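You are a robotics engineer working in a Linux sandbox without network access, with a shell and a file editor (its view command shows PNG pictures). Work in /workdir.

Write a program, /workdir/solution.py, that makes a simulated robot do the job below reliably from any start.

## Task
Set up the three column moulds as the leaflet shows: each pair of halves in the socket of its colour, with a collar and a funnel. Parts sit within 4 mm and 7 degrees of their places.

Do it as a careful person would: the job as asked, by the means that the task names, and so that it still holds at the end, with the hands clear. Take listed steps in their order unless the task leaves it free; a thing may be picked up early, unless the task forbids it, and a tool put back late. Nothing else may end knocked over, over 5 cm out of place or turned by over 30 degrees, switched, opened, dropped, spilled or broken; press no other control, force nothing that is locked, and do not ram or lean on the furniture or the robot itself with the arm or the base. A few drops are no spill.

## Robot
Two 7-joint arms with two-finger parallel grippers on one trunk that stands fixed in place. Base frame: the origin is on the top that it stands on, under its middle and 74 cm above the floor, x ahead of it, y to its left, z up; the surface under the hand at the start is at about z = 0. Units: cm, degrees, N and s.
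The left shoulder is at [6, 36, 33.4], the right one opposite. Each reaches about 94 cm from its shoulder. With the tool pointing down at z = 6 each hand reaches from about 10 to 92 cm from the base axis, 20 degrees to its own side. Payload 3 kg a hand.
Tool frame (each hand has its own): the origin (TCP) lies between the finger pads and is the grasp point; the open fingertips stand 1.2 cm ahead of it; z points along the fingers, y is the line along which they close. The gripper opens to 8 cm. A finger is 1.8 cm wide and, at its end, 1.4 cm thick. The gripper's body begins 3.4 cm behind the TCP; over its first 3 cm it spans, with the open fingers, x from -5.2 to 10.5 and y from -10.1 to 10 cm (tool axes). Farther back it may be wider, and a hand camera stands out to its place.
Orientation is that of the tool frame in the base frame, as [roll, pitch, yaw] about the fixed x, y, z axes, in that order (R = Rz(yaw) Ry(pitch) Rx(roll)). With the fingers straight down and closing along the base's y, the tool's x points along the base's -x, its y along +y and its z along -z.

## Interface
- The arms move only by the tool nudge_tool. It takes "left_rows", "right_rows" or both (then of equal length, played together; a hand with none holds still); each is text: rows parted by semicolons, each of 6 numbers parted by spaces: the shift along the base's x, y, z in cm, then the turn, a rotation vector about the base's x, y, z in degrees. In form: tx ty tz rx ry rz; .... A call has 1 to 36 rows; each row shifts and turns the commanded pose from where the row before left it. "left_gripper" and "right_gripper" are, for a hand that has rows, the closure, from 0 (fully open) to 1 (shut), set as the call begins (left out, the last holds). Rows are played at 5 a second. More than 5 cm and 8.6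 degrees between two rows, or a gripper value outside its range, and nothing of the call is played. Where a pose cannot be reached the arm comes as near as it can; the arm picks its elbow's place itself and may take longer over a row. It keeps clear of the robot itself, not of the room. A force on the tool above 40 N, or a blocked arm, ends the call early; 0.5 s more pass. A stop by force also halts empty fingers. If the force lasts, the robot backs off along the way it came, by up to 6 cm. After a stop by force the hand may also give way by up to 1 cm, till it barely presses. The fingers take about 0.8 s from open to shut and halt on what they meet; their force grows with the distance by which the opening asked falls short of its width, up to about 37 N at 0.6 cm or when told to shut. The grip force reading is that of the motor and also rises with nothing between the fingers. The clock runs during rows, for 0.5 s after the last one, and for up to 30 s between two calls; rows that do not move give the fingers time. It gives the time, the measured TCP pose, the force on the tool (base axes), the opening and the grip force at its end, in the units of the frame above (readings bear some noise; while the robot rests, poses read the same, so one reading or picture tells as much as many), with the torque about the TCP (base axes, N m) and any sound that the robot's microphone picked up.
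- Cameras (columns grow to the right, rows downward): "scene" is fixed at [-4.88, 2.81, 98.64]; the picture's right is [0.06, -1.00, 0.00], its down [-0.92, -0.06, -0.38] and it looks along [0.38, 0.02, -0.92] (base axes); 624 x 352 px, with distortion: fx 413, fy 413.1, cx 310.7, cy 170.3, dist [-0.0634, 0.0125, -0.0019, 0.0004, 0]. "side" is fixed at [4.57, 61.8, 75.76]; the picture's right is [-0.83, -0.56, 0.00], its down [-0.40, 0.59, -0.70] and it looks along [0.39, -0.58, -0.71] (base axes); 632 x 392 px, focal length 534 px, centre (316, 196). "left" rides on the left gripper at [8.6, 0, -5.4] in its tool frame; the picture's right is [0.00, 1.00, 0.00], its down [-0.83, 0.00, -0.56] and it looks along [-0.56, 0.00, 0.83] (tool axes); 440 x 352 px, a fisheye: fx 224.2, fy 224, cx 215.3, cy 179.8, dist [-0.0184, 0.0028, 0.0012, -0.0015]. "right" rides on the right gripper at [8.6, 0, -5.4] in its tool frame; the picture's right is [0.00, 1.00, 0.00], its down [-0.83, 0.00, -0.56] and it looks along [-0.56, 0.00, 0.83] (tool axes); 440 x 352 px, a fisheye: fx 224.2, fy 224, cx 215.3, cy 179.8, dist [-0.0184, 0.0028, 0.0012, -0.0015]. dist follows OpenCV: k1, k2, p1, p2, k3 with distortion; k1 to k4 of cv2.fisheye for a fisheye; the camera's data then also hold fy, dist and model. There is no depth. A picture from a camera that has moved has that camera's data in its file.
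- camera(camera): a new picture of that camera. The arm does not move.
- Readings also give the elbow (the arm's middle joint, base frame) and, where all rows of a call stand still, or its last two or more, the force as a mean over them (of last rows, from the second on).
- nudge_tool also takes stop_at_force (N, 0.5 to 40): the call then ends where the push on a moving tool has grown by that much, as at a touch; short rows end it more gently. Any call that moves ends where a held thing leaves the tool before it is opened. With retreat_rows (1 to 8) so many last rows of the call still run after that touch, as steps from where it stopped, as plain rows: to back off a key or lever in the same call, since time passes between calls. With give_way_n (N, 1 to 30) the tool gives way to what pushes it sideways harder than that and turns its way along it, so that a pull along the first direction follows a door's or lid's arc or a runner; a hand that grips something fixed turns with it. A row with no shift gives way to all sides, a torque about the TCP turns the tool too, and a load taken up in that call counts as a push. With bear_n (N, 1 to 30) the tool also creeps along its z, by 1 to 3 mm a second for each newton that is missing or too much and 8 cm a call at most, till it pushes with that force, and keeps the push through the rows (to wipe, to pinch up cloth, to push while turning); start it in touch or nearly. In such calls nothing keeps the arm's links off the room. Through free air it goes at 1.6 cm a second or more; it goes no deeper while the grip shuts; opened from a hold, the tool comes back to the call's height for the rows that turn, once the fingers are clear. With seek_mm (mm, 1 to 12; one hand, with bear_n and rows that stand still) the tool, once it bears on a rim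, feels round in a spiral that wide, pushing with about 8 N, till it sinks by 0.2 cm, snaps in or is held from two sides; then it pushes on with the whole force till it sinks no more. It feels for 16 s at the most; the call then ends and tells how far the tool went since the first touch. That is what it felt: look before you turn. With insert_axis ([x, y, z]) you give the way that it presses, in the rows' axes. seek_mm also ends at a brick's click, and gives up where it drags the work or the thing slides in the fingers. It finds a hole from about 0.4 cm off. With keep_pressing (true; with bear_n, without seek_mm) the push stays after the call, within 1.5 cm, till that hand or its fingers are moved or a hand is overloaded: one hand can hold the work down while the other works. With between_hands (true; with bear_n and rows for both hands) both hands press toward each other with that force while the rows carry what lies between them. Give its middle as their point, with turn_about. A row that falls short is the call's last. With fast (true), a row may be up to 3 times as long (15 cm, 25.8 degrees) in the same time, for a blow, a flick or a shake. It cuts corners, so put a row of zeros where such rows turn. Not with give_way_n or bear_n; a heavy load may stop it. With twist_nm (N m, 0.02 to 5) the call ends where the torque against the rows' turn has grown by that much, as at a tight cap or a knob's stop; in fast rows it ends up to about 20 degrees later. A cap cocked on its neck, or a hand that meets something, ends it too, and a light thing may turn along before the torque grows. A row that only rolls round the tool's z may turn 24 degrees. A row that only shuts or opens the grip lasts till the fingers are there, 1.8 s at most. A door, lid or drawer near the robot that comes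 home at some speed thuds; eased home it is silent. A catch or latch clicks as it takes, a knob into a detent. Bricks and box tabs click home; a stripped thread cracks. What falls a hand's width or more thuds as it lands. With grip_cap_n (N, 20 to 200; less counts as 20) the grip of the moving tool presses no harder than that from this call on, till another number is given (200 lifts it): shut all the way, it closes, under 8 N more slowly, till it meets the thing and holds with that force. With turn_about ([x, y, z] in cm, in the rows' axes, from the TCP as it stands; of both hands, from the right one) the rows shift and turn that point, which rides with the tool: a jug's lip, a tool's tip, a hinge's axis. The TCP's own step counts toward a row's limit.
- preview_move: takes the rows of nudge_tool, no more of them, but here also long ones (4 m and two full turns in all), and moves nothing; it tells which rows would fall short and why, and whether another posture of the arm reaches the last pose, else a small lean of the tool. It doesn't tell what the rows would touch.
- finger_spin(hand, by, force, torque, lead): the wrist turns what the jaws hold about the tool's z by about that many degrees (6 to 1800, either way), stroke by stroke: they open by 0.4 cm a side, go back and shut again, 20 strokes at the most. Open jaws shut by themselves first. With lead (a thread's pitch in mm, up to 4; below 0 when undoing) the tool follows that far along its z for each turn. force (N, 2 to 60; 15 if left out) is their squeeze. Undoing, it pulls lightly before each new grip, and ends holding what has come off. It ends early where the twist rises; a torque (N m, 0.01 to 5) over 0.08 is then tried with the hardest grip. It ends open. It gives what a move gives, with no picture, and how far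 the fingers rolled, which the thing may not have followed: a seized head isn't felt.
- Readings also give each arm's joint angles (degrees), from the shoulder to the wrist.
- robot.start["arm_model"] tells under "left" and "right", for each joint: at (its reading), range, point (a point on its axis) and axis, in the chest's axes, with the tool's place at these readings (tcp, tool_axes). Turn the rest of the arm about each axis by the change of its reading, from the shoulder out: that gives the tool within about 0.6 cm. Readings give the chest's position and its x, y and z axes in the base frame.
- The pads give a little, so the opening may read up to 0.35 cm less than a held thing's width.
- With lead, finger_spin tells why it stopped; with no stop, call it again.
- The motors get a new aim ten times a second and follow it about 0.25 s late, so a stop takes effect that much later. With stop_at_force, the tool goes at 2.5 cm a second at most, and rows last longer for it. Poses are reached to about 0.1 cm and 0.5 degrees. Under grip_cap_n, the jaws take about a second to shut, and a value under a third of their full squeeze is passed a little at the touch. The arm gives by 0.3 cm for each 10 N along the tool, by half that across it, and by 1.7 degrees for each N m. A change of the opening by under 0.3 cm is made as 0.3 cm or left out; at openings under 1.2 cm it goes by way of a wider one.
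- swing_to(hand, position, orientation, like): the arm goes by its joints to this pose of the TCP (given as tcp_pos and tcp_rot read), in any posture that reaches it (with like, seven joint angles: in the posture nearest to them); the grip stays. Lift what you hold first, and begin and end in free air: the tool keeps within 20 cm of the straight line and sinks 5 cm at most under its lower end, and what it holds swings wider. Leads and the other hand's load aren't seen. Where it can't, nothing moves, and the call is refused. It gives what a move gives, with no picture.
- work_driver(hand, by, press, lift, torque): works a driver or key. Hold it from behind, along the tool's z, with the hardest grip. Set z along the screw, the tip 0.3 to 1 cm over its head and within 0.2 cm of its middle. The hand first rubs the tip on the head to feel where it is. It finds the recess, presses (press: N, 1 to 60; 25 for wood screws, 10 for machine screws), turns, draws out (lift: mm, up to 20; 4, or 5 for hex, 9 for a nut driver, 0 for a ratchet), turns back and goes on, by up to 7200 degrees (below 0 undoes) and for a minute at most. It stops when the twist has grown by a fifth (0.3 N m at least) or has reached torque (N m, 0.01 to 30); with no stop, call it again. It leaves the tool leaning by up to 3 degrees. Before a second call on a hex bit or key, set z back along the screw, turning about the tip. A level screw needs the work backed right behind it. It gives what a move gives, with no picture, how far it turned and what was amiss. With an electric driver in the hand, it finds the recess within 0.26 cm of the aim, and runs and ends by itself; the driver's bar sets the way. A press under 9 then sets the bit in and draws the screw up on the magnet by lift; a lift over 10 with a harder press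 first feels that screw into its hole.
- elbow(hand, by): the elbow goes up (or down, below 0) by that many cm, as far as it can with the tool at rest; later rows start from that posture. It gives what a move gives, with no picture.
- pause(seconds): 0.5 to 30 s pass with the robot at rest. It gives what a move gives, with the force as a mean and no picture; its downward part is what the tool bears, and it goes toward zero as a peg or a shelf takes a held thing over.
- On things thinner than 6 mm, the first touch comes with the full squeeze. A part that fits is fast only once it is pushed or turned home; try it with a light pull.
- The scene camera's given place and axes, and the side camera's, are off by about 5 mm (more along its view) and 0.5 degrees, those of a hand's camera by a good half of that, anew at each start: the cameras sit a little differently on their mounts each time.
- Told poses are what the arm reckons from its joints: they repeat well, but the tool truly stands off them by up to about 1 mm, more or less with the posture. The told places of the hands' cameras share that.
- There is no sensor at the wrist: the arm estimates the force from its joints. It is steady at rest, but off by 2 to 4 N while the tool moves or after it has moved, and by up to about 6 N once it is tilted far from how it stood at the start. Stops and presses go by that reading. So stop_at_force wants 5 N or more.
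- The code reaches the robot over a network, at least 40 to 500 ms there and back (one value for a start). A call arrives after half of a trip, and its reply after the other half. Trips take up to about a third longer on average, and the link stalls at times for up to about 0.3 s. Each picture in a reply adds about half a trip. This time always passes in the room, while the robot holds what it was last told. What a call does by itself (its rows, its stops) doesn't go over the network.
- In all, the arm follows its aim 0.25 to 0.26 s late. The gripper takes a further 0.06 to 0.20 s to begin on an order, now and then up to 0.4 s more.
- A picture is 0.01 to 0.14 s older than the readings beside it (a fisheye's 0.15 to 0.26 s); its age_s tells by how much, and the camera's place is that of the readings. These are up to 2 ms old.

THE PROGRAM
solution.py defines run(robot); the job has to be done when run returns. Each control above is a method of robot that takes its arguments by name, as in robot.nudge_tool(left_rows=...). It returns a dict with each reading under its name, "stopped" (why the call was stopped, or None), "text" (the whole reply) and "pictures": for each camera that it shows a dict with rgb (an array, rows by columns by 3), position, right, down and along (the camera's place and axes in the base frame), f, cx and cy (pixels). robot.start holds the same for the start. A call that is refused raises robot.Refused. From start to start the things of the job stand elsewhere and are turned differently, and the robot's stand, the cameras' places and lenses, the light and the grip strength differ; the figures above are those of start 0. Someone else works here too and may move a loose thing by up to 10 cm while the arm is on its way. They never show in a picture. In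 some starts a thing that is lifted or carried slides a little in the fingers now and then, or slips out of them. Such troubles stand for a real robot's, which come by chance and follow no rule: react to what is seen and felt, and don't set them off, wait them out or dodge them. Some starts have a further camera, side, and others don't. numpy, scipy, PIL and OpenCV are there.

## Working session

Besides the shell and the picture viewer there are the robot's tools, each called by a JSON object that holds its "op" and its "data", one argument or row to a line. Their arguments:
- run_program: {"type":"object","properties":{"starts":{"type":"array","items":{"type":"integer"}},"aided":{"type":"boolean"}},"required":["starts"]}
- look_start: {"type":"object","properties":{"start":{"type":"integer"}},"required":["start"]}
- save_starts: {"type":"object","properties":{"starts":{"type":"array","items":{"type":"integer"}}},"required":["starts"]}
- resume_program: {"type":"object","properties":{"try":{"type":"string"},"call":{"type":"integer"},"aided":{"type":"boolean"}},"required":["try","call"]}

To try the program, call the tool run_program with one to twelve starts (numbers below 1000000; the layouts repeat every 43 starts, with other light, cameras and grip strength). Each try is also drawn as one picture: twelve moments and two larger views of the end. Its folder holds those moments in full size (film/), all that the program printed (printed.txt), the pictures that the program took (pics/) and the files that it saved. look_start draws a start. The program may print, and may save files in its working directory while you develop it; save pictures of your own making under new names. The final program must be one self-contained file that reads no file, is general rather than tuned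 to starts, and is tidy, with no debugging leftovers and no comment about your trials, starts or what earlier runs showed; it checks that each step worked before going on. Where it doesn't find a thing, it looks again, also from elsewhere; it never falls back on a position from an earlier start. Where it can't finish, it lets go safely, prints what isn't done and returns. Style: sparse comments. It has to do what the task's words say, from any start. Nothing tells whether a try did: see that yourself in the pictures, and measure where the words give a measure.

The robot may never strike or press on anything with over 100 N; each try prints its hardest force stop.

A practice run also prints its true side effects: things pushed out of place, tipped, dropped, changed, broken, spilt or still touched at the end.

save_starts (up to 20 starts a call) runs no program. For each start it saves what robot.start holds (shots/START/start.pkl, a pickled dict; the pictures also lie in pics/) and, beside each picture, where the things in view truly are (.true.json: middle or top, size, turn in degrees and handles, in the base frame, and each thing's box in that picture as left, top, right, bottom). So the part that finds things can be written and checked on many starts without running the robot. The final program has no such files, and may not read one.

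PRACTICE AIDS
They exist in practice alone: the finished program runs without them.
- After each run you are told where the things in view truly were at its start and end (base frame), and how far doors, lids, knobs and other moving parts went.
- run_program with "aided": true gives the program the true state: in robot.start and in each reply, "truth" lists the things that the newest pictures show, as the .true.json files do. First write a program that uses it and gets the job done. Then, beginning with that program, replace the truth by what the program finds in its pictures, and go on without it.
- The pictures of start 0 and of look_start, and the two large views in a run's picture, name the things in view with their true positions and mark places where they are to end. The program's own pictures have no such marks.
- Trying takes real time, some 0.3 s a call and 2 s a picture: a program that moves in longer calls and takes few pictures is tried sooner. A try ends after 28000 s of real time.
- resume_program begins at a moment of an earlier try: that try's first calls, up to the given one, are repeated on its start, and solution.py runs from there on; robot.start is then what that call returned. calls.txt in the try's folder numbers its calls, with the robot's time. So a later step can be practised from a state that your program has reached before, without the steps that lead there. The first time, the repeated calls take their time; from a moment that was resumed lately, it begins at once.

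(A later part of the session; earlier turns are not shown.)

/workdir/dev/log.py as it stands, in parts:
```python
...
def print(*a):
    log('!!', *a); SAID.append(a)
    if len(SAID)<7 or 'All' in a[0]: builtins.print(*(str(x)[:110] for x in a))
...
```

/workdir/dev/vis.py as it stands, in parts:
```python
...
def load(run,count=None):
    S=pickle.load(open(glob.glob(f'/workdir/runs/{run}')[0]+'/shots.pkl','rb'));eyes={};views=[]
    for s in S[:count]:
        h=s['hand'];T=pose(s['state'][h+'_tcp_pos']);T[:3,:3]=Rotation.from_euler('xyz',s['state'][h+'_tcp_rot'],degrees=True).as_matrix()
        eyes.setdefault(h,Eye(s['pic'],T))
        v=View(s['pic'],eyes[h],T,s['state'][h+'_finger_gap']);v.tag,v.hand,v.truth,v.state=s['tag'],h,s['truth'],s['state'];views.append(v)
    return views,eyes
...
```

```bash
cd /workdir; cat dev/log.py dev/sum.sh dev/why.sh dev/plansim.py tmp/p5.py tmp/mem.py dev/vis.py dev/show.py dev/ed.py
```

```text
# ================= DEV ONLY
import time, pickle, builtins, traceback
np.set_printoptions(suppress=True, precision=2, linewidth=200)
LOG = open('log.txt', 'w'); SHOTS = []; TRUTH = [None]; T0 = time.time()
NAMES={'column stand':'stand','shell holder':'rack','funnel holder':'tray','column mould leaflet':'leaflet','column collar':'collar','pouring funnel':'funnel'}
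def log(*a): builtins.print(*a, file=LOG, flush=True)
SAID=[]
def print(*a):
    log('!!', *a); SAID.append(a)
    if len(SAID)<7 or 'All' in a[0]: builtins.print(*(str(x)[:110] for x in a))
def yaw_of(T): return np.degrees(np.arctan2(T[1,0],T[0,0]))
def err(p):
    c=[t for t in TRUTH[0] or [] if ('half' if 'half' in t['name'] else NAMES.get(t['name']))==p.kind and (not p.colour or p.colour in t['name'])]
    if not c: return ''
    t=min(c,key=lambda t:np.linalg.norm(t['centre']-p.T[:3,3]));dy=(yaw_of(p.T)-t['yaw']+180)%360-180
    if p.kind in('collar','rack','tray'): dy=(dy+90)%180-90
    if p.kind=='funnel': dy=0
    d=p.T[:3,3]-t['centre']
    if p.kind not in EXTENT: d[2]=0
    return f"ERR {d} y{dy:.1f} true tilt {t['tilt']}"
def desc(p): return f"{p} {p.T[:3,3]} yaw {yaw_of(p.T):.1f} tilt {np.degrees(np.arccos(p.T[2,2].clip(-1,1))):.1f} s{p.score:.2f} {p.seat or ''}"
def wrap(cls, name, after):
    f = getattr(cls, name)
    def g(self, *a, **k):
        t=time.time(); r = f(self, *a, **k); after(self, r, time.time()-t, *a); return r
    setattr(cls, name, g)
def picture(self, hand):
    self.state = self.robot.pause(seconds=0.5)
    r = self.robot.camera(camera=hand); TRUTH[0] = r.get('truth'); pic = dict(r['pictures'][hand])
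    import sys
    tag = sys._getframe(2).f_code.co_name + '<' + sys._getframe(3).f_code.co_name
    SHOTS.append(dict(tag=tag, hand=hand, pic=pic, state={k:v for k,v in self.state.items() if k not in('pictures','truth','text')}, truth=r.get('truth')))
    log(f"  shot {len(SHOTS)-1} {tag} t{self.state['time_s']} {hand} {self.state[hand+'_tcp_pos']} gap {self.opening(hand)}")
    return pic
Body.picture = picture
def st(b,h): return f"{b.state[h+'_tcp_pos']} F{b.state[h+'_ft_force']} gap {b.opening(h)} margin {joint_margin(b.joints(h)):.0f} {(b.state['stopped'] or '')[:60]}"
wrap(Body,'feel',lambda s,r,t,h,*T: log('  feel',st(s,h),'left',difference(s.tool(h),T[-1])[0]))
wrap(Body,'grip',lambda s,r,t,h,o: log('  grip',o,st(s,h),s.state[h+'_grasp_force']))
_move=Body.move
def move(s,h,*T,**k):
    try: _move(s,h,*T,**k)
    except Setback: log('  MOVE FAILED',st(s,h),difference(s.tool(h),T[-1]),s.joints(h),s.state['text'][:300]); raise
Body.move=move
_hop=Body.hop
def hop(s,h,q):
    _hop(s,h,q)
    if travel(s.joints(h),q)>15: log('  HOP OFF',s.joints(h),q)
Body.hop=hop
wrap(World,'follow',lambda s,r,t,p,v: log('    follow',len(v),'' if r else 'FAILED',desc(p),err(p)))
wrap(World,'track',lambda s,r,t,p,v: log('    track',len(v),'' if r else 'FAILED',desc(p),np.round(agreement(p,v,s.things),2),err(p)))
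wrap(World,'update',lambda s,r,t,v: log(f'UPDATE {len(v)} views {t:.0f}s missing',dict(s.missing()),'hints',s.hints,''.join('\n      '+desc(p) for p in s.things)))
wrap(Job,'look_at_load',lambda s,r,t,*a: log('    held',desc(s.load.part),'grasp',s.load.grasp.tool[:3,3],err(s.load.part)))
wrap(Job,'choose_pick',lambda s,r,t,*a: log('PICK',a,r.hand,desc(r.part),'w',r.grasp.width,'at',r.grasp.tool[:3,3],'lean',lean_of(r.grasp.tool).round(),lean_of(r.part.T@r.grasp.tool).round(),f'{t:.1f}s'))
wrap(Job,'choose_goal',lambda s,r,t,*a: log('GOAL',r.seat,r.T[:3,3],'tilt',lean_of(r.T).round(),'lean',lean_of(r.T@s.load.grasp.tool).round(),f'{t:.1f}s'))
wrap(Job,'aim',lambda s,r,t,g,v: log('    aim',[np.linalg.solve(s.world.one('stand').T,T)[:3,3] for T in r]))
STATES=[]
def snap(cls,name):
    f=getattr(cls,name)
    def g(s,*a):
        w=s.world; L=s.load
        STATES.append(dict(name=name,args=a,shot=len(SHOTS),things=[(t.kind,t.colour,t.T,t.seat,t.score) for t in w.things],state={k:v for k,v in s.body.state.items() if k not in('pictures','truth','text')},
            eyes={h:e.T for h,e in s.eyes.items()},hand=s.hand,shunned=list(s.shunned),origin=s.origin,jams=s.jams,load=L and (L.hand,(L.part.kind,L.part.colour,L.part.T),tuple(L.grasp))))
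        log(f'state {len(STATES)-1}')
        return f(s,*a)
    setattr(cls,name,g)
for n in('choose_pick','choose_goal','recover'): snap(Job,n)
_run=run
def run(robot):
    swing_to=robot.swing_to
    try: _run(robot)
    except Exception: log(traceback.format_exc()); builtins.print('CRASH')
    finally:
        log('END real',round(time.time()-T0)); pickle.dump(SHOTS,open('shots.pkl','wb')); pickle.dump(STATES,open('states.pkl','wb'))
# usage: sum.sh NNN
for d in /workdir/runs/$1_*; do echo "== $(basename $d) picks $(grep -c ^PICK $d/log.txt) $(grep ^END $d/log.txt)"; grep -E "^!!|Error|HOP OFF" $d/log.txt | cut -c1-130 | uniq -c | head -${2:-12}; done
# usage: why.sh run [before] [max]
grep -B${2:-4} -m${3:-4} "^!! Setback" /workdir/runs/$1/log.txt | cut -c1-175
import sys,os; sys.path.insert(0,'/workdir/dev')
from vis import *
def layout(S):
    seen={}
    for f in glob.glob(f'/workdir/shots/{S}/pics/*.true.json'):
        d=json.load(open(f)); d=d if isinstance(d,list) else d.get('things',d)
        for t in d: seen[(t['name'],tuple(np.round(t['centre'],0)))]=t
    th=from_truth(seen.values())
    return th
class FakeBody:
    def __init__(s): s.q={h:PARK for h in HANDS}; s.rng=np.random.default_rng(0)
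    def joints(s,h): return s.q[h]
    def swing(s,h,goal,space,load=()):
        if not any(space.route(s.q[h],goal,load,s.rng) for _ in range(3)): raise Setback('no route')
        s.q[h]=goal
def spots(self,near):
    return self._free(near)
def make(things):
    class R: start={}
    job=Job(R); job.body=FakeBody(); job.world.things=things; job.world.missing=lambda:Counter(); return job
import vis
class AllTable:
    likeness={'table':np.ones((4,4),np.float32)}
    def project(s,p): return np.ones((len(p),2))
_bv=vis.best_views
vis.best_views=lambda views,*a:[AllTable()] if not views else _bv(views,*a)
def carry(job,step,say=None):
    t=time.time(); pick=job.choose_pick(*step); w=job.world
    if not isinstance(pick,Pick): raise Setback('push')
    job.go_over(pick,pick.part.T); job.shunned.pop()
    w.things.remove(pick.part); job.load,job.origin,w.held=pick,pick.part.T,pick.part
    pick.part.T=raised(pick.part.T,job.retreat[2,3]-(pick.part.T@pick.grasp.tool)[2,3])
    goal=job.choose_goal(step); job.go_over(pick,goal.T); job.shunned.pop()
    if say is not None: say.append(f"{pick.hand[0]} {pick.part} w{pick.grasp.width:.1f} c{pick.grasp.cost:.0f} lean{lean_of(job.origin@pick.grasp.tool):.0f}->{goal.seat or np.round(goal.T[:3,3])} {time.time()-t:.0f}s")
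    pick.part.T,pick.part.seat=goal.T,goal.seat; w.things.append(pick.part); job.load=w.held=None
    return goal.seat

def clean(S,rng):
    th=layout(S); out=[]
    for t in th:
        if t.kind=='leaflet': t.T=t.T.copy()
        if any(o.kind==t.kind and np.linalg.norm(o.T[:3,3]-t.T[:3,3])<1.2 for o in out): continue
        out.append(t)
    def add(kind,c,yaw): x=Thing(kind,None,pose((*c,0),(0,0,yaw))); x.tilt=0; out.append(x)
    if not any(t.kind=='rack' for t in out):
        P=np.array([t.T[:2,3] for t in out if t.kind=='half' and abs(t.T[2,3]-6.3)<.1]); add('rack',(P.min(0)+P.max(0))/2,90)
    if not any(t.kind=='tray' for t in out):
        L=[t for t in out if t.kind in('collar','funnel') and t.tilt<1 and abs(t.T[2,3]-(2.4 if t.kind=='collar' else 2.6))<.05]
        yaw=np.median([yaw_of(t.T)%180 for t in L]); R=spin('z',yaw-90)[:2,:2]
        P=np.array([R.T@t.T[:2,3]+(0,-3.6 if t.kind=='collar' else 3.8) for t in L]); add('tray',R@((P[:,0].min()+P[:,0].max())/2,np.median(P[:,1])),yaw)
    if not any(t.kind=='leaflet' for t in out): add('leaflet',(53.5,3),-89)
    for t in out:
        if t.tilt>15 and t.kind=='funnel':
            for k in range(50):
                t.T=pose(t.T[:3,3])@spin('z',rng.uniform(0,360))@spin('x',t.tilt)
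                if point_gap(apply(t.T,MESHES['funnel',None].skin),solids_of(o for o in out if o is not t)).min()>.05: break
        if t.tilt>15 and t.kind=='collar':
            T0=t.T; tray=[o for o in out if o.kind=='tray'][0]; d=t.T[:3,3]-tray.T[:3,3]; d=tray.T[:3,:3].T@d
            d=tray.T[:3,:3]@(np.sign(d)*(np.array([1,0,0]) if abs(d[0])-7.5>abs(d[1])-10 else np.array([0,1,0])))
            t.T=displaced(T0,(0,0,0),np.cross((0,0,1),d)*t.tilt)
    return out
import sys; sys.path.insert(0,'dev')
from plansim import *
for S in map(int,sys.argv[1:]):
    th=clean(S,np.random.default_rng(S)); job=make(th); say=[]; t=time.time()
    try:
        while job.world.undone() and len(say)<18: carry(job,job.world.undone()[0],say)
    except Setback as e: say.append('!! '+str(e))
    odd=[s for s in say if '[' in s or '!!' in s or 'w1.' in s]
    print(S,len(say),f'{time.time()-t:.0f}s',odd[:4],flush=True)
import sys; sys.path.insert(0,'dev')
import resource,tracemalloc
from vis import *
def rss(): return resource.getrusage(resource.RUSAGE_SELF).ru_maxrss//1024
print('loaded',rss())
job,views,S=restore('018_start22',0,False)
views,eyes=load('018_start22',16)
for h in S['eyes']: eyes[h].T=S['eyes'][h]
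print('views',rss())
import vis
for name in ('evidence','find_fixture','likely_poses'):
    def mk(f,name):
        def g(*a):
            tracemalloc.reset_peak(); b=tracemalloc.get_traced_memory()[0]; t=time.time(); r=f(*a); print(name,a[0] if isinstance(a[0],str) else '','base',b>>20,'peak',tracemalloc.get_traced_memory()[1]>>20,round(time.time()-t,1)); return r
        return g
    setattr(vis,name,mk(getattr(vis,name),name))
tracemalloc.start()
w=World(); w.update(views); print(w.missing(),rss())
import sys,pickle,time,glob,json
sys.path.insert(0,'/workdir/dev')
from mont import mont
PARTS=sorted(glob.glob('/workdir/src/[a-y]_*.py'))
exec(''.join(open(f).read() for f in PARTS))
np.set_printoptions(suppress=True,precision=2,linewidth=160)
NAMES={'column stand':'stand','shell holder':'rack','funnel holder':'tray','column mould leaflet':'leaflet','column collar':'collar','pouring funnel':'funnel'}
def from_truth(truth):
    out=[]
    for t in truth:
        kind='half' if 'half' in t['name'] else NAMES.get(t['name'])
        if not kind: continue
        c=np.array(t['centre'],float)
        if kind not in EXTENT: c[2]=0
        th=Thing(kind,t['name'].split()[0] if kind=='half' else None,pose(c,(0,0,t['yaw']+90*(kind=='leaflet')*0))); th.tilt=t['tilt']; out.append(th)
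    return out
def load(run,count=None):
    S=pickle.load(open(glob.glob(f'/workdir/runs/{run}')[0]+'/shots.pkl','rb'));eyes={};views=[]
    for s in S[:count]:
        h=s['hand'];T=pose(s['state'][h+'_tcp_pos']);T[:3,:3]=Rotation.from_euler('xyz',s['state'][h+'_tcp_rot'],degrees=True).as_matrix()
        eyes.setdefault(h,Eye(s['pic'],T))
        v=View(s['pic'],eyes[h],T,s['state'][h+'_finger_gap']);v.tag,v.hand,v.truth,v.state=s['tag'],h,s['truth'],s['state'];views.append(v)
    return views,eyes
def all_truth(views):
    out=[]
    for v in views:
        for t in from_truth(v.truth):
            if not any(o.kind==t.kind and np.linalg.norm(o.T[:3,3]-t.T[:3,3])<.5 for o in out): out.append(t)
    return out
def draw(view,things,scale=2,crop=None,others=(),gamma=.8):
    im=cv2.resize((view.rgb[:,:,::-1]**gamma*255).astype(np.uint8),None,fx=scale,fy=scale,interpolation=cv2.INTER_CUBIC)
    for t in things:
        tr=trace(view,t,list(things)+list(others))
        for u,o in zip(tr.pixels,tr.outline): cv2.circle(im,tuple(np.round((u+.5)*scale-.5).astype(int)),1,(255,0,0) if o else (255,255,0),-1)
    if crop is not None:
        u=view.project(crop[0]); x,y=np.clip(u-crop[1],0,view.size-2*crop[1]).astype(int)*scale; im=im[y:y+2*crop[1]*scale,x:x+2*crop[1]*scale]
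    return im
def yaw_of(T): return np.degrees(np.arctan2(T[1,0],T[0,0]))
def calibrated(run):
    views,eyes=load(run);truth=all_truth(views[:16]);st=[t for t in truth if t.kind=='stand'][0]
    for h in eyes:
        vs=[v for v in views[:16] if v.hand==h and v.tag in('mid','stand')]
        if vs: fit(st,vs,[],UPRIGHT,(8,6,4,3,2,1.5,1.5),eye=eyes[h])
    return views,eyes,truth

def restore(run,i,pictures=True):
    """A Job as it was at a logged state."""
    S=pickle.load(open(glob.glob(f'/workdir/runs/{run}')[0]+'/states.pkl','rb'))[i]
    class R: start=S['state']
    job=Job(R); views=[]
    if pictures:
        views,eyes=load(run)
        for h in S['eyes']: eyes[h].T=S['eyes'][h]
        job.eyes=eyes
    for k,c,T,seat,score in S['things']:
        t=Thing(k,c,T); t.seat,t.score=seat,score; job.world.things.append(t)
    job.world.overview=views[:16]; job.hand,job.shunned,job.origin,job.jams=S['hand'],S['shunned'],S['origin'],S['jams']
    if S['load']:
        job.load=Pick(S['load'][0],Thing(*S['load'][1]),Grasp(*S['load'][2])); job.world.held=job.load.part
    return job,views,S

def judge_pic(view,thing,others,half=70,scale=3):
    im=cv2.resize((view.rgb[:,:,::-1]**.8*255).astype(np.uint8),None,fx=scale,fy=scale,interpolation=cv2.INTER_CUBIC)
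    lk=cv2.resize((view.likeness.get(thing.colour or thing.kind,view.likeness['white'])*255).astype(np.uint8),None,fx=scale,fy=scale)[...,None].repeat(3,2)
    tr=trace(view,thing,others); miss,trust=find_edges(view,thing,tr,1.5)
    for u,g in zip(tr.pixels,trust*np.exp(-(miss/1.1)**2)): cv2.circle(im,tuple(np.round((u+.5)*scale-.5).astype(int)),1,(0,int(255*g),int(255*(1-g))) if g<.5 else (255,255,0),-1)
    u=view.project(thing.T[:3,3]); x,y=np.clip(u-half,0,view.size-2*half).astype(int)*scale; s=np.s_[y:y+2*half*scale,x:x+2*half*scale]
    return cv2.putText(im[s].copy(),str(np.round(agreement(thing,[view],others),2)),(3,14),0,.5,(255,255,255),1),lk[s]
import sys,pickle,cv2
sys.path.insert(0,'dev')
from mont import mont
S=pickle.load(open(sys.argv[1]+'/shots.pkl','rb'))
idx=[int(a) for a in sys.argv[4:]]
mont([cv2.putText(S[i]['pic']['rgb'][:,:,::-1].copy(),f"{i} {S[i]['tag']}",(3,14),0,.45,(0,0,255),1) for i in idx],int(sys.argv[2]),'tmp/a.png',float(sys.argv[3]))
def sub(p,*pairs):
    p='/workdir/'+p; s=open(p).read()
    for a,b in pairs:
        assert s.count(a)==1,(p,a,s.count(a)); s=s.replace(a,b)
    open(p,'w').write(s)
def between(p,a,b,new):
    p='/workdir/'+p; s=open(p).read(); i=s.index(a); j=s.index(b,i) if b else len(s)
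    open(p,'w').write(s[:i]+new+s[j:])
```

```bash
cd /workdir; cat dev/e3.py; cat tmp/lim4.py; ls runs/019*; python - <<'E'
import pickle,glob,numpy as np
np.set_printoptions(suppress=True,precision=1,linewidth=200)
d=pickle.load(open(glob.glob('runs/019*/lim.pkl')[0],'rb'))
print(type(d),len(d)); print(d[0])
E
head -c 3000 runs/019*/log.txt
```

```text
def run(robot):
    import re
    job=Job(robot); b=job.body; out=[]; t0=time.time()
    for h in HANDS:
        b.play(h,b.rows(h,[raised(b.tool(h),42-b.tool(h)[2,3])],2.5))
    job.world.top=lambda but=None:13
    for hand,sy in (('left',-1),('right',1)):
      for a in (-30,0,20,40,60,80,100):
        d=np.array([np.cos(np.radians(a)),-sy*np.sin(np.radians(a)),0]); yaw=np.degrees(np.arctan2(d[1],d[0]))
        T=pose(np.array([6,36*sy,24])+d*21,(0,0,yaw+180))@DOWN
        sp=Space(hand,PARK,[WALL],5); q=sp.entry([T],b.joints(hand))[1]
        if q is None: log('no',hand,a); continue
        try: job.swing(hand,q)
        except Setback as e: log(e); continue
        T=b.tool(hand)
        for z in (2,7,11):
            rows=[(0,0,z-T[2,3])]+[-d*.4]*35
            r=robot.preview_move(**{hand+'_rows':';'.join(f'{x:.3f} {y:.3f} {w:.3f} 0 0 0' for x,y,w in rows)})
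            m=re.search(r'\(row (\d+): (.*?); short by ([\d.]+)',r['text'])
            if m:
                k=int(m[1])-1; P=displaced(T,np.array((0,0,z-T[2,3]))-d*(.4*k-float(m[3]))); out.append((hand,P,m[2],b.joints(hand)))
                log(hand,a,z,'radius',round(np.linalg.norm(P[:2,3]-(6,36*sy)),1),P[:3,3],m[2])
            else: log(hand,a,z,r['text'][:80])
    pickle.dump(out,open('lim.pkl','wb'))
import sys,re; sys.path.insert(0,'dev')
from vis import *
CAP=np.array([i for i,(index,a,b,radius) in enumerate(CAPSULES) for p in range(int(1.3*np.linalg.norm(np.subtract(a,b))/radius)+2)])
for r in (12,35):
  for i,S in enumerate(pickle.load(open(f'runs/018_start{r}/states.pkl','rb'))):
    if S['name']=='recover' and S['hand']=='left':
        st=S['state']; q,o=np.array(st['left_joint angles']),np.array(st['right_joint angles']); B,O=balls('left',q),balls('right',o); g=ball_gaps(B,O)
        print(r,i,o,st['left_tcp_pos'],st['left_tcp_rot'],{c:round(g[CAP==c].min(),1) for c in range(8,19)})
print(st.keys())
calls.txt
film
film.png
lim.pkl
log.txt
pics
printed.txt
solution.py
<class 'list'> 36
('left', array([[  1. ,  -0. ,  -0. ,  21.5],
       [ -0. ,  -1. ,  -0. , -36. ],
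       [  0. ,   0. ,  -1. ,   2. ],
       [  0. ,   0. ,   0. ,   1. ]]), "the arm would meet the robot's body", array([  68.3,   42.8,    8.1,   68.8,   -5.9,   68.8, -103.6]))
no left -30
left 0 2 radius 15.5 [ 21.47 -35.97   2.  ] the arm would meet the robot's body
left 0 7 radius 15.5 [ 21.47 -35.97   7.  ] the arm would meet the robot's body
left 0 11 radius 12.7 [ 18.67 -35.97  11.  ] the arm would meet the other arm
left 20 2 radius 15.8 [ 20.82 -30.64   2.  ] the arm would meet the robot's body
left 20 7 radius 15.9 [ 20.91 -30.61   7.  ] the arm would meet the other arm
left 20 11 radius 12.7 [ 17.91 -31.7   11.  ] the arm would meet the robot's body
left 40 2 radius 15.8 [ 18.09 -25.82   2.  ] the arm would meet the robot's body
left 40 7 radius 15.8 [ 18.09 -25.82   7.  ] the arm would meet the robot's body
left 40 11 radius 12.5 [ 15.56 -27.94  11.  ] the arm would meet the robot's body
left 60 2 radius 15.7 [ 13.83 -22.41   2.  ] the arm would meet the robot's body
left 60 7 radius 15.7 [ 13.83 -22.41   7.  ] the arm would meet the robot's body
left 60 11 radius 13.8 [ 12.88 -24.06  11.  ] the arm would meet the other arm
left 80 2 radius 15.5 [  8.72 -20.74   2.  ] the arm would meet the robot's body
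left 80 7 radius 16.2 [  8.85 -20.05   7.  ] the arm would meet the other arm
left 80 11 radius 16.7 [  8.93 -19.55  11.  ] the arm would meet the other arm
left 100 2 radius 15.5 [  3.3  -20.79   2.  ] the arm would meet the other arm
left 100 7 radius 18.5 [  2.77 -17.83   7.  ] the arm would meet the other arm
left 100 11 radius 19.1 [  2.67 -17.24  11.  ] the arm would meet the other arm
no right -30
right 0 2 radius 15.6 [21.59 35.94  2.  ] the arm would meet the other arm
right 0 7 radius 15.8 [21.79 35.94  7.  ] the arm would meet the robot's body
right 0 11 radius 13.0 [18.99 35.94 11.  ] the arm would meet the other arm
right 20 2 radius 15.7 [20.78 30.65  2.  ] the arm would meet the robot's body
right 20 7 radius 15.7 [20.78 30.65  7.  ] the arm would meet the other arm
right 20 11 radius 12.4 [17.68 31.78 11.  ] the arm would meet the other arm
right 40 2 radius 15.8 [18.11 25.8   2.  ] the arm would meet the robot's body
right 40 7 radius 15.8 [18.11 25.8   7.  ] the arm would meet the robot's body
right 40 11 radius 12.5 [15.58 27.92 11.  ] the arm would meet the other arm
right 60 2 radius 15.8 [13.92 22.35  2.  ] the arm would meet the robot's body
right 60 7 radius 15.8 [13.92 22.35  7.  ] the arm would meet the robot's body
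right 60 11 radius 14.0 [13.02 23.91 11.  ] the arm would meet the other arm
right 80 2 radius 15.5 [ 8.72 20.77  2.  ] the arm would meet the robot's body
right 80 7 radius 16.3 [ 8.86 19.98  7.  ] the arm would meet the other arm
right 80 11 radius 16.9 [ 8.97 19.39 11.  ] the arm would meet the other arm
right 100 2 radius 15.5 [ 3.31 20.77  2.  ] the arm would meet the other arm
right 100 7 radius 18.5 [ 2.78 17.81  7.  ] the arm would meet the other arm
right 100 11 radius 19.1 [ 2.68 17.22 11.  ] the arm would meet the other arm
```

```bash
cd /workdir; sh dev/sum.sh 018 30
```

```text
== 018_start12 picks 21 END real 1895
      7 !! Setback: the left hand did not get there: it fell short
      1 !! Setback: the funnel did not stay where it was put
      1 !! Setback: the right hand did not get there: it fell short
      1 !! All three moulds are set up.
== 018_start15 picks 19 END real 2059
      2 !! Setback: the left hand did not get there: it fell short
      2 !! Setback: the fingers did not get round the funnel
      4 !! Setback: the funnel cannot be made out in the fingers
      1   HOP OFF [ 77.4  -0.7 -13.  134.2  -0.5  46.5   4.6] [106.93  -0.91 -42.51 134.07  -0.84  46.6    5.  ]
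      1 !! All three moulds are set up.
== 018_start19 picks 17 END real 1460
      1 !! Setback: the green half is not where it was
      3 !! Setback: the right hand did not get there: stopped in row 5 (right hand): the held thing left the tool; the commanded pose is n
      1 !! All three moulds are set up.
== 018_start22 picks 13 END real 1334
      1   HOP OFF [ 37.6  -1.5   8.7 119.6 -50.3  32.5 -79.3] [ 13.91  -1.76  32.18 119.73 -49.43  32.17 -79.54]
      1 !! All three moulds are set up.
== 018_start32 picks 14 END real 1377
      1   HOP OFF [ 36.9  -1.4   9.3 119.6 -50.2  32.5 -79.3] [ 13.87  -1.71  32.22 119.64 -49.48  32.31 -79.58]
      1   HOP OFF [ 47.1  -2.5  24.6 142.2  10.2  37.6 -74.4] [ 34.12  -2.77  37.65 142.18  11.59  37.77 -75.25]
      1 !! Setback: the funnel did not stay where it was put
      1 !! All three moulds are set up.
== 018_start35 picks 19 END real 1336
      2 !! Setback: the right hand did not get there: stopped in row 3 (right hand): the held thing left the tool; the commanded pose is n
      3 !! Setback: the left hand did not get there: it fell short
      1 !! All three moulds are set up.
== 018_start41 picks 17 END real 1531
      1   HOP OFF [ 37.2  -1.6   9.  119.8 -50.6  32.3 -78.7] [ 13.87  -1.81  32.22 119.77 -49.39  32.17 -79.49]
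      1 !! Setback: the right hand did not get there: stopped in row 5 (right hand): the held thing left the tool; the commanded pose is n
      1   HOP OFF [ 52.8  -1.9 -13.5 148.3  -0.8  33.4 -49.2] [ 40.9   -1.89  -1.45 148.37  -0.07  33.5  -50.08]
      1 !! All three moulds are set up.
== 018_start6 picks 0 
      1   HOP OFF [  24.6   -1.4   46.4  147.7   -0.4   33.9 -111.8] [  40.58   -0.99   30.22  147.59   -1.44   34.01 -111.  ]
```

```bash
cd /workdir; grep -E "^PICK|^GOAL|^!!|MOVE FAILED|  feel|  grip" runs/018_start12/log.txt | cut -c1-230 | awk '/PICK .*funnel/{f=1} f' | head -90
```

```text
PICK ('funnel', 'green') left funnel [ 33.71 -29.17   2.6 ] yaw -1.9 tilt 0.0 s0.62  w 4.65 at [0.  0.  1.7] lean 0.0 0.0 0.1s
  grip 5.7 [33.72, -29.21, 18.87] F[-1.7, 0.5, 1.5] gap 5.74 margin 55  0.0
  feel [33.6, -29.23, 4.34] F[0.5, 0.0, 2.8] gap 5.74 margin 48  left [ 0.    0.05 -0.04]
  grip 0 [33.6, -29.22, 4.35] F[0.9, -0.3, 2.4] gap 4.37 margin 48  29.0
GOAL green [19.42 -1.11 13.21] tilt 0.0 lean 0.0 0.0s
  feel [19.25, -1.03, 18.76] F[1.0, 0.2, 2.3] gap 4.37 margin 18  left [ 0.05 -0.07 -0.  ]
  feel [19.29, -1.09, 16.91] F[-0.1, 0.5, 2.5] gap 4.37 margin 17  left [-0.    0.02 -0.03]
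  feel [19.34, -1.18, 14.92] F[-0.8, 0.1, 2.3] gap 4.33 margin 17 stopped in row 17 (left hand): the force on the tool changed left [-0.02  0.07 -0.51]
  grip 5.7 [19.34, -1.18, 14.92] F[-0.8, -0.1, 1.4] gap 5.74 margin 17  0.1
PICK ('funnel', 'yellow') left funnel [ 27.22 -28.37   2.59] yaw 9.4 tilt 0.0 s0.56  w 4.65 at [0.  0.  1.7] lean 0.0 0.0 0.2s
  grip 5.7 [27.23, -28.39, 22.1] F[-1.2, 0.1, 1.6] gap 5.74 margin 62  0.0
  feel [27.14, -28.25, 4.27] F[-0.6, 0.1, 1.7] gap 5.74 margin 51  left [-0.01 -0.01  0.03]
  grip 0 [27.13, -28.27, 4.29] F[0.2, -0.1, 2.4] gap 4.51 margin 51  28.3
GOAL yellow [27.9  -1.8  13.21] tilt 0.0 lean 0.0 0.0s
  feel [27.75, -1.72, 18.67] F[-0.1, -0.2, 0.5] gap 4.51 margin 25  left [ 0.02 -0.04  0.02]
  feel [27.76, -1.73, 16.83] F[0.5, 0.8, 2.1] gap 4.51 margin 25  left [-0.02 -0.01 -0.02]
  feel [27.79, -1.81, 14.88] F[-1.5, 0.9, 2.4] gap 4.51 margin 25 stopped in row 16 (left hand): the force on the tool changed left [-0.05  0.06 -0.51]
  grip 5.7 [27.75, -1.79, 14.87] F[-1.3, 0.6, 1.8] gap 5.74 margin 25  0.0
PICK ('funnel', 'purple') left funnel [ 18.77 -34.96   1.84] yaw -108.2 tilt 61.2 s0.82  w 4.840894325339053 at [-0.86  0.77  0.95] lean 72.0 20.0 34.6s
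  grip 5.740894325339053 [19.45, -35.58, 21.23] F[-0.1, 0.2, 1.4] gap 5.74 margin 39  0.0
  MOVE FAILED [19.41, -35.4, 9.76] F[0.2, -0.2, -0.3] gap 5.74 margin 34  (array([-0.03, -0.03, -2.31]), array([-0.2 , -0.12,  0.13])) [ 36.7  65.4  54.9  82.1 -39.7  54.5 -69.9] time_s: 682.0
!! Setback: the left hand did not get there: it fell short
  grip 8 [22.99, -35.4, 29.98] F[1.2, -0.9, 0.7] gap 7.99 margin 38  0.1
PICK ('funnel', 'purple') left funnel [ 18.78 -34.95   1.81] yaw -100.7 tilt 61.6 s0.81  w 4.923808974967652 at [-0.6   0.21  1.34] lean 77.0 20.0 39.8s
  grip 5.823808974967652 [18.8, -35.88, 21.24] F[-0.3, -1.6, 0.0] gap 5.81 margin 49  0.1
  MOVE FAILED [18.67, -35.78, 16.32] F[0.2, 1.3, 1.4] gap 5.81 margin 47  (array([ 0.06,  0.02, -8.86]), array([ 0.14, -0.02,  0.02])) [ 38.9  51.9  48.7  89.  -26.1  46.9 -57.8] time_s: 726.4
!! Setback: the left hand did not get there: it fell short
  grip 8 [23.03, -35.77, 30.06] F[0.3, 0.5, -0.2] gap 7.99 margin 37  0.0
PICK ('funnel', 'purple') left funnel [ 18.83 -34.94   1.82] yaw -95.6 tilt 61.8 s0.83  w 4.275583651385986 at [-1.28  0.95 -0.04] lean 80.0 20.0 59.1s
  grip 5.1755836513859865 [19.81, -34.46, 21.25] F[-0.5, -1.2, 0.5] gap 5.22 margin 60  0.2
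  MOVE FAILED [19.46, -34.21, 16.41] F[-0.9, -1.3, 0.8] gap 5.22 margin 58  (array([-0.01,  0.03, -8.72]), array([ 0.36, -0.37,  0.15])) [ 45.2  40.6  36.2 100.3 -16.2  31.5 -44.9] time_s: 769.1
!! Setback: the left hand did not get there: it fell short
  grip 8 [23.03, -34.24, 29.99] F[0.8, -2.2, 1.6] gap 7.99 margin 42  0.0
PICK ('funnel', 'purple') left funnel [ 18.81 -34.92   1.86] yaw -85.6 tilt 60.8 s0.80  w 4.68355346437754 at [-0.68  1.3   0.91] lean 69.0 20.0 37.7s
  grip 5.58355346437754 [19.9, -35.6, 21.27] F[1.2, 2.2, 0.4] gap 5.59 margin 34  0.0
  MOVE FAILED [19.81, -35.54, 9.44] F[0.9, 1.5, 0.8] gap 5.59 margin 28  (array([ 0.01, -0.04, -2.08]), array([-0.  , -0.06,  0.23])) [ 36.6  70.9  59.8  76.  -43.9  63.  -79.2] time_s: 813.8
!! Setback: the left hand did not get there: it fell short
  grip 8 [22.96, -35.56, 29.97] F[1.5, -0.1, -1.3] gap 7.99 margin 38  0.1
PICK ('funnel', 'purple') left funnel [ 18.8  -34.98   1.8 ] yaw -80.3 tilt 61.6 s0.78  w 1.8945284538211338 at [-2.13 -1.03  1.51] lean 70.0 20.0 28.9s
  grip 2.7945284538211337 [17.31, -35.09, 22.49] F[-0.2, 2.4, -1.2] gap 2.81 margin 41  0.1
  MOVE FAILED [17.06, -34.92, 16.3] F[-0.2, -0.2, 1.0] gap 2.81 margin 40  (array([ 0.04, -0.02, -8.8 ]), array([ 0.06,  0.1 , -0.01])) [ 36.3  58.7  57.9  84.2 -35.7  59.7 -75.7] time_s: 857.0
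!! Setback: the left hand did not get there: it fell short
  grip 8 [22.96, -34.91, 29.95] F[1.3, 0.0, 0.6] gap 7.96 margin 40  0.1
PICK ('funnel', 'purple') left funnel [ 18.78 -34.94   1.84] yaw -72.2 tilt 61.4 s0.78  w 4.860519248818233 at [-0.62  1.52  0.57] lean 75.0 20.0 31.6s
  grip 5.760519248818233 [20.07, -35.33, 21.31] F[1.1, 1.2, -1.1] gap 5.77 margin 44  0.1
  MOVE FAILED [19.9, -35.05, 9.43] F[0.3, 0.0, -0.4] gap 5.77 margin 38  (array([ 0.08, -0.05, -1.86]), array([-0.07,  0.09,  0.14])) [ 37.5  61.4  50.1  86.2 -34.7  47.5 -63.9] time_s: 900.7
!! Setback: the left hand did not get there: it fell short
  grip 8 [23.0, -35.07, 29.98] F[-0.9, 0.2, 0.4] gap 7.96 margin 40  0.1
PICK ('funnel', 'purple') left funnel [ 18.84 -34.92   1.93] yaw -67.1 tilt 61.8 s0.84  w 4.770228879329526 at [-1.08  1.02  1.21] lean 79.0 20.0 41.4s
  grip 5.670228879329526 [19.35, -35.46, 21.96] F[-0.8, 1.8, 0.7] gap 5.66 margin 54  0.0
  MOVE FAILED [19.13, -35.35, 16.31] F[0.2, 0.3, 0.4] gap 5.66 margin 51  (array([ 0.04, -0.03, -8.84]), array([-0.12,  0.11,  0.1 ])) [ 40.4  47.7  44.3  93.4 -21.6  40.4 -51.5] time_s: 942.5
!! Setback: the left hand did not get there: it fell short
  grip 8 [22.97, -35.33, 30.01] F[-0.4, -0.1, 0.8] gap 7.96 margin 38  0.0
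PICK ('funnel', 'purple') left funnel [ 18.8  -34.96   1.79] yaw -64.2 tilt 61.0 s0.81  w 4.86673443740602 at [-0.54  1.57  0.53] lean 75.0 20.0 29.8s
  grip 5.76673443740602 [20.05, -35.19, 21.38] F[-0.7, 0.4, -2.2] gap 5.77 margin 47  0.1
  feel [20.11, -35.19, 2.85] F[2.4, 1.2, 0.6] gap 5.77 margin 29  left [ 0.06 -0.09  0.04]
  grip 0 [20.14, -35.19, 2.86] F[2.6, 0.8, 1.0] gap 4.55 margin 29  28.4
GOAL None [ 34.  -44.    2.4] tilt 88.0 lean 17.0 7.1s
  feel [32.86, -43.56, 3.8] F[-1.0, 0.8, 3.1] gap 4.55 margin -5 stopped in row 19 (left hand): the force on the tool changed left [ 0.07 -0.19 -0.56]
  grip 5.76673443740602 [32.86, -43.56, 3.79] F[-0.6, 0.6, 2.5] gap 5.74 margin -5  0.0
!! Setback: the funnel did not stay where it was put
  grip 8 [30.95, -44.57, 29.98] F[0.3, -0.6, 1.7] gap 7.99 margin 9  0.1
PICK ('funnel', 'purple') right funnel [ 30.75 -46.72   1.62] yaw 138.3 tilt 62.0 s0.80  w 4.554718719359373 at [-1.12 -0.07  0.6 ] lean 42.0 20.0 45.2s
  grip 5.454718719359374 [30.73, -46.71, 21.32] F[0.0, -2.1, 3.7] gap 5.51 margin 5  0.0
  feel [30.7, -46.76, 2.91] F[-0.4, -2.7, 2.1] gap 5.51 margin 5  left [-0.02 -0.04  0.05]
  grip 0 [30.71, -46.78, 2.88] F[-0.5, -2.5, 1.8] gap 4.44 margin 5  28.5
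  MOVE FAILED [30.66, -46.84, 7.9] F[0.0, -1.4, 1.5] gap 4.44 margin -0  (array([ 0.04,  0.08, 13.44]), array([0., 0., 0.])) [ -94.6    2.6   64.7  162.8 -164.5    4.6 -187.2] time_s: 1106.4
!! Setback: the right hand did not get there: it fell short
GOAL None [ 40.   -44.     2.25] tilt 0.0 lean 52.0 3.2s
  feel [40.44, -44.71, 2.63] F[1.0, -1.1, 0.9] gap 4.4 margin 44 stopped in row 17 (right hand): the force on the tool change left [-0.05  0.01 -0.76]
  grip 5.454718719359374 [40.44, -44.71, 2.62] F[0.8, -1.1, 1.0] gap 5.48 margin 44  0.0
PICK ('funnel', 'purple') right funnel [ 39.79 -43.44   2.25] yaw 120.0 tilt 0.0 s0.54  w 4.65 at [0.  0.  1.7] lean 0.0 0.0 0.6s
  grip 5.7 [39.75, -43.43, 22.07] F[-0.9, -1.2, 3.0] gap 5.77 margin 11  0.1
  feel [39.71, -43.29, 3.9] F[1.7, -0.9, 1.2] gap 5.77 margin 10  left [-0.06  0.    0.05]
  grip 0 [39.71, -43.25, 3.91] F[0.8, 0.4, 1.1] gap 4.51 margin 10  29.0
GOAL purple [36.37 -2.51 13.21] tilt 0.0 lean 0.0 0.0s
  feel [36.51, -2.42, 18.49] F[0.3, 0.2, 3.0] gap 4.51 margin 28  left [-0.04 -0.08  0.08]
  feel [36.46, -2.53, 16.62] F[-0.1, -1.9, 3.2] gap 4.51 margin 27  left [0.05 0.02 0.05]
  feel [36.54, -2.45, 14.81] F[-0.7, -0.6, 3.2] gap 4.51 margin 28 stopped in row 17 (right hand): the force on the tool change left [-0.04 -0.05 -0.58]
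  grip 5.7 [36.54, -2.45, 14.8] F[-0.9, -0.8, 2.7] gap 5.74 margin 28  0.0
  grip 8 [26.38, -4.35, 24.03] F[-0.2, -0.8, 0.9] gap 7.99 margin 17  0.1
!! All three moulds are set up.
```

```bash
cd /workdir; grep -E "^PICK|^GOAL|^!!|MOVE FAILED|  feel|  grip|held|^state" runs/018_start15/log.txt | cut -c1-230 | awk '/PICK .*funnel.*tilt [3-9][0-9]/{f=1} f' | head -70;  grep -E -B3 "MOVE FAILED" runs/018_start15/log.txt | cut -c1-250
```

```text
PICK ('funnel', 'purple') left funnel [ 20.8  -25.1    1.83] yaw -120.8 tilt 64.8 s0.81  w 4.65 at [0.  0.  1.7] lean 50.0 16.0 0.4s
  grip 5.7 [21.01, -26.79, 21.12] F[-0.4, -0.4, 1.3] gap 5.68 margin 52  0.0
  feel [20.95, -26.77, 4.99] F[1.0, -0.5, 0.5] gap 5.68 margin 37  left [-0.54  0.15 -2.53]
!! Setback: the fingers did not get round the funnel
state 27
  grip 8 [23.93, -26.78, 29.99] F[-1.1, 0.4, 0.2] gap 7.98 margin 65  0.0
state 28
PICK ('funnel', 'purple') left funnel [ 20.81 -25.11   1.81] yaw -132.1 tilt 64.9 s0.85  w 4.65 at [0.  0.  1.7] lean 50.0 18.0 0.7s
  grip 5.7 [21.54, -27.02, 21.65] F[1.6, 1.1, 0.3] gap 5.68 margin 11  0.2
  feel [21.12, -26.85, 5.06] F[0.8, -0.7, 0.7] gap 5.68 margin 10  left [-0.58  0.28 -2.52]
!! Setback: the fingers did not get round the funnel
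state 29
  grip 8 [24.13, -26.86, 29.98] F[-0.2, 0.4, 0.0] gap 7.98 margin 64  0.1
state 30
PICK ('funnel', 'purple') left funnel [ 20.78 -25.11   1.74] yaw -132.2 tilt 65.0 s0.86  w 4.65 at [0.  0.  1.7] lean 50.0 19.0 0.4s
  grip 5.7 [21.55, -26.96, 21.59] F[0.5, 1.2, 0.0] gap 5.68 margin 48  0.0
state 31
PICK ('funnel', 'purple') left funnel [ 20.79 -25.1    1.78] yaw -142.7 tilt 64.8 s0.84  w 4.572279478529312 at [-2.04  0.29  0.99] lean 65.0 0.0 86.2s
  grip 5.4722794785293125 [21.66, -25.46, 22.34] F[-1.1, 0.8, -0.2] gap 5.38 margin 69  0.0
  feel [21.71, -25.49, 3.74] F[-1.3, 0.2, 1.4] gap 5.38 margin 53  left [-0.03  0.01  0.13]
  grip 0 [21.72, -25.5, 3.75] F[-1.3, 0.2, 1.6] gap 4.37 margin 53  21.8
    held funnel [ 20.69 -25.27  20.22] yaw -137.1 tilt 64.1 s0.61  grasp [-2.07  0.41  0.85] ERR [-0.11 -0.07 -0.08] y0.0 true tilt 64
state 32
GOAL None [ 26.  -32.    2.4] tilt 88.0 lean 26.0 17.9s
    held funnel [ 27.9  -31.32  20.95] yaw -115.3 tilt 87.8 s0.62  grasp [-2.02  0.46  0.88] ERR [-0.   -0.12 -0.05] y0.0 true tilt 88
  feel [27.49, -31.19, 3.83] F[0.6, 1.1, -0.8] gap 4.37 margin 36 stopped in row 18 (left hand): the force on the tool changed left [-0.07 -0.01 -0.68]
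  grip 5.4722794785293125 [27.49, -31.19, 3.83] F[0.8, 1.2, -1.2] gap 5.45 margin 36  0.1
state 33
PICK ('funnel', 'purple') right funnel [ 26.07 -32.     2.28] yaw -116.4 tilt 88.0 s0.38  w 4.65 at [0.  0.  1.7] lean 40.0 48.0 0.4s
  grip 5.7 [27.52, -32.82, 20.72] F[0.0, -1.2, 1.3] gap 5.75 margin 16  0.0
  feel [27.55, -32.89, 2.33] F[-0.7, -0.4, 1.9] gap 5.75 margin 18  left [-0.    0.05  0.01]
  grip 0 [27.55, -32.9, 2.35] F[-0.6, -0.4, 2.2] gap 4.51 margin 18  22.6
!! Setback: the funnel cannot be made out in the fingers
state 34
!! Setback: the funnel cannot be made out in the fingers
state 35
    held funnel [ 28.5  -29.38  28.32] yaw -98.4 tilt 44.1 s0.32  grasp [-0.68 -0.35  2.28] ERR [ 0.1  -0.08  0.02] y0.0 true tilt 14
state 36
GOAL None [ 28.  -32.    2.4] tilt 88.0 lean 44.0 28.1s
!! Setback: the funnel cannot be made out in the fingers
state 37
!! Setback: the funnel cannot be made out in the fingers
state 38
    held funnel [ 26.62 -32.54  28.11] yaw -99.0 tilt 44.4 s0.32  grasp [-0.98 -0.51  2.2 ] ERR [ 0.32 -0.34 -0.19] y0.0 true tilt 15
state 39
GOAL None [ 26.  -32.    2.4] tilt 88.0 lean 44.0 24.9s
    held funnel [ 26.02 -32.    20.7 ] yaw -117.4 tilt 88.5 s0.31  grasp [-0.98 -0.51  2.2 ] ERR [ 0.12  0.   -0.4 ] y0.0 true tilt 58
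  feel [27.87, -33.09, 2.91] F[-0.4, -0.9, 1.9] gap 4.51 margin 15  left [ 0.02  0.05 -0.13]
  grip 5.7 [27.86, -33.09, 2.92] F[-0.6, -0.9, 1.8] gap 5.7 margin 15  0.1
state 40
PICK ('funnel', 'purple') right funnel [ 25.63 -32.33   1.92] yaw -66.5 tilt 60.7 s0.73  w 4.65 at [0.  0.  1.7] lean 20.0 41.0 0.3s
  grip 5.7 [26.53, -33.86, 21.49] F[0.1, -0.6, 2.7] gap 5.7 margin 10  0.0
  feel [26.87, -33.01, 2.72] F[-0.6, -2.0, 2.6] gap 5.7 margin 12  left [ 0.  -0.1  0. ]
  grip 0 [26.89, -33.01, 2.73] F[-0.5, -1.6, 2.1] gap 4.51 margin 12  22.9
    held funnel [ 25.57 -32.23  20.58] yaw -64.3 tilt 61.8 s0.67  grasp [-0.11 -0.09  1.72] ERR [-0.03 -0.03 -0.02] y0.0 true tilt 61
state 41
GOAL purple [32.08  3.9  13.19] tilt 0.0 lean 21.0 0.0s
    held funnel [32.11  3.85 20.39] yaw -10.4 tilt 0.3 s0.61  grasp [-0.12 -0.1   1.72] ERR [-0.09  0.05 -0.01] y0.0 true tilt 0
  feel [31.85, 3.99, 18.72] F[0.2, -1.5, -0.2] gap 4.51 margin 24  left [ 0.02 -0.11 -0.06]
    held funnel [31.96  4.04 17.02] yaw -10.0 tilt 0.1 s0.63  grasp [-0.11 -0.08  1.72] ERR [-0.04  0.04  0.02] y0.0 true tilt 1
  feel [31.88, 3.86, 16.76] F[1.2, -0.8, 0.2] gap 4.51 margin 24  left [ 0.01  0.03 -0.  ]
    held funnel [31.97  3.9  15.07] yaw -10.0 tilt 0.1 s0.63  grasp [-0.08 -0.06  1.71] ERR [-0.03 -0.1   0.07] y0.0 true tilt 1
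  feel [31.98, 3.95, 14.88] F[0.6, -0.7, 0.7] gap 4.51 margin 26 stopped in row 16 (right hand): the force on the tool change left [-0.04 -0.05 -0.58]
  grip 5.7 [31.98, 3.95, 14.88] F[0.5, -0.7, 0.8] gap 5.7 margin 26  0.0
  grip 8 [32.23, 11.89, 23.99] F[0.4, -1.7, 1.1] gap 8.0 margin 49  0.0
!! All three moulds are set up.
  grip 5.0 [22.84, 41.08, 25.34] F[0.4, 2.0, -0.4] gap 4.99 margin 8  0.0
  shot 16 pick_up<work t187.3 left [22.84, 41.08, 25.34] gap 4.99
    follow 1  green half [22.49 41.22  5.82] yaw -89.1 tilt 5.7 s0.78  ERR [ 0.59  0.12 -0.48] y0.9 true tilt 0
  MOVE FAILED [22.83, 41.15, 19.16] F[-0.4, -0.4, -0.3] gap 4.99 margin 0  (array([ 0.04, -0.09, -5.21]), array([ 0.24, -0.06,  0.22])) [-59.2 -68.3  62.  173.7  40.2  86.4 -48.5] time_s: 190.0
--
  grip 5.0 [22.81, 41.17, 25.37] F[-0.5, 0.7, -1.1] gap 4.99 margin 8  0.1
  shot 19 pick_up<work t247.2 left [22.81, 41.17, 25.37] gap 4.99
    follow 1  green half [22.56 41.1   6.26] yaw -89.8 tilt 7.0 s0.75  ERR [ 0.66  0.   -0.04] y0.2 true tilt 0
  MOVE FAILED [22.75, 41.06, 20.71] F[0.1, 0.6, -0.7] gap 4.99 margin 0  (array([ 0.05,  0.05, -6.44]), array([ 0.1 , -0.16,  0.17])) [-56.4 -68.1  55.5 173.8  36.   87.1 -47.7] time_s: 250.0
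```

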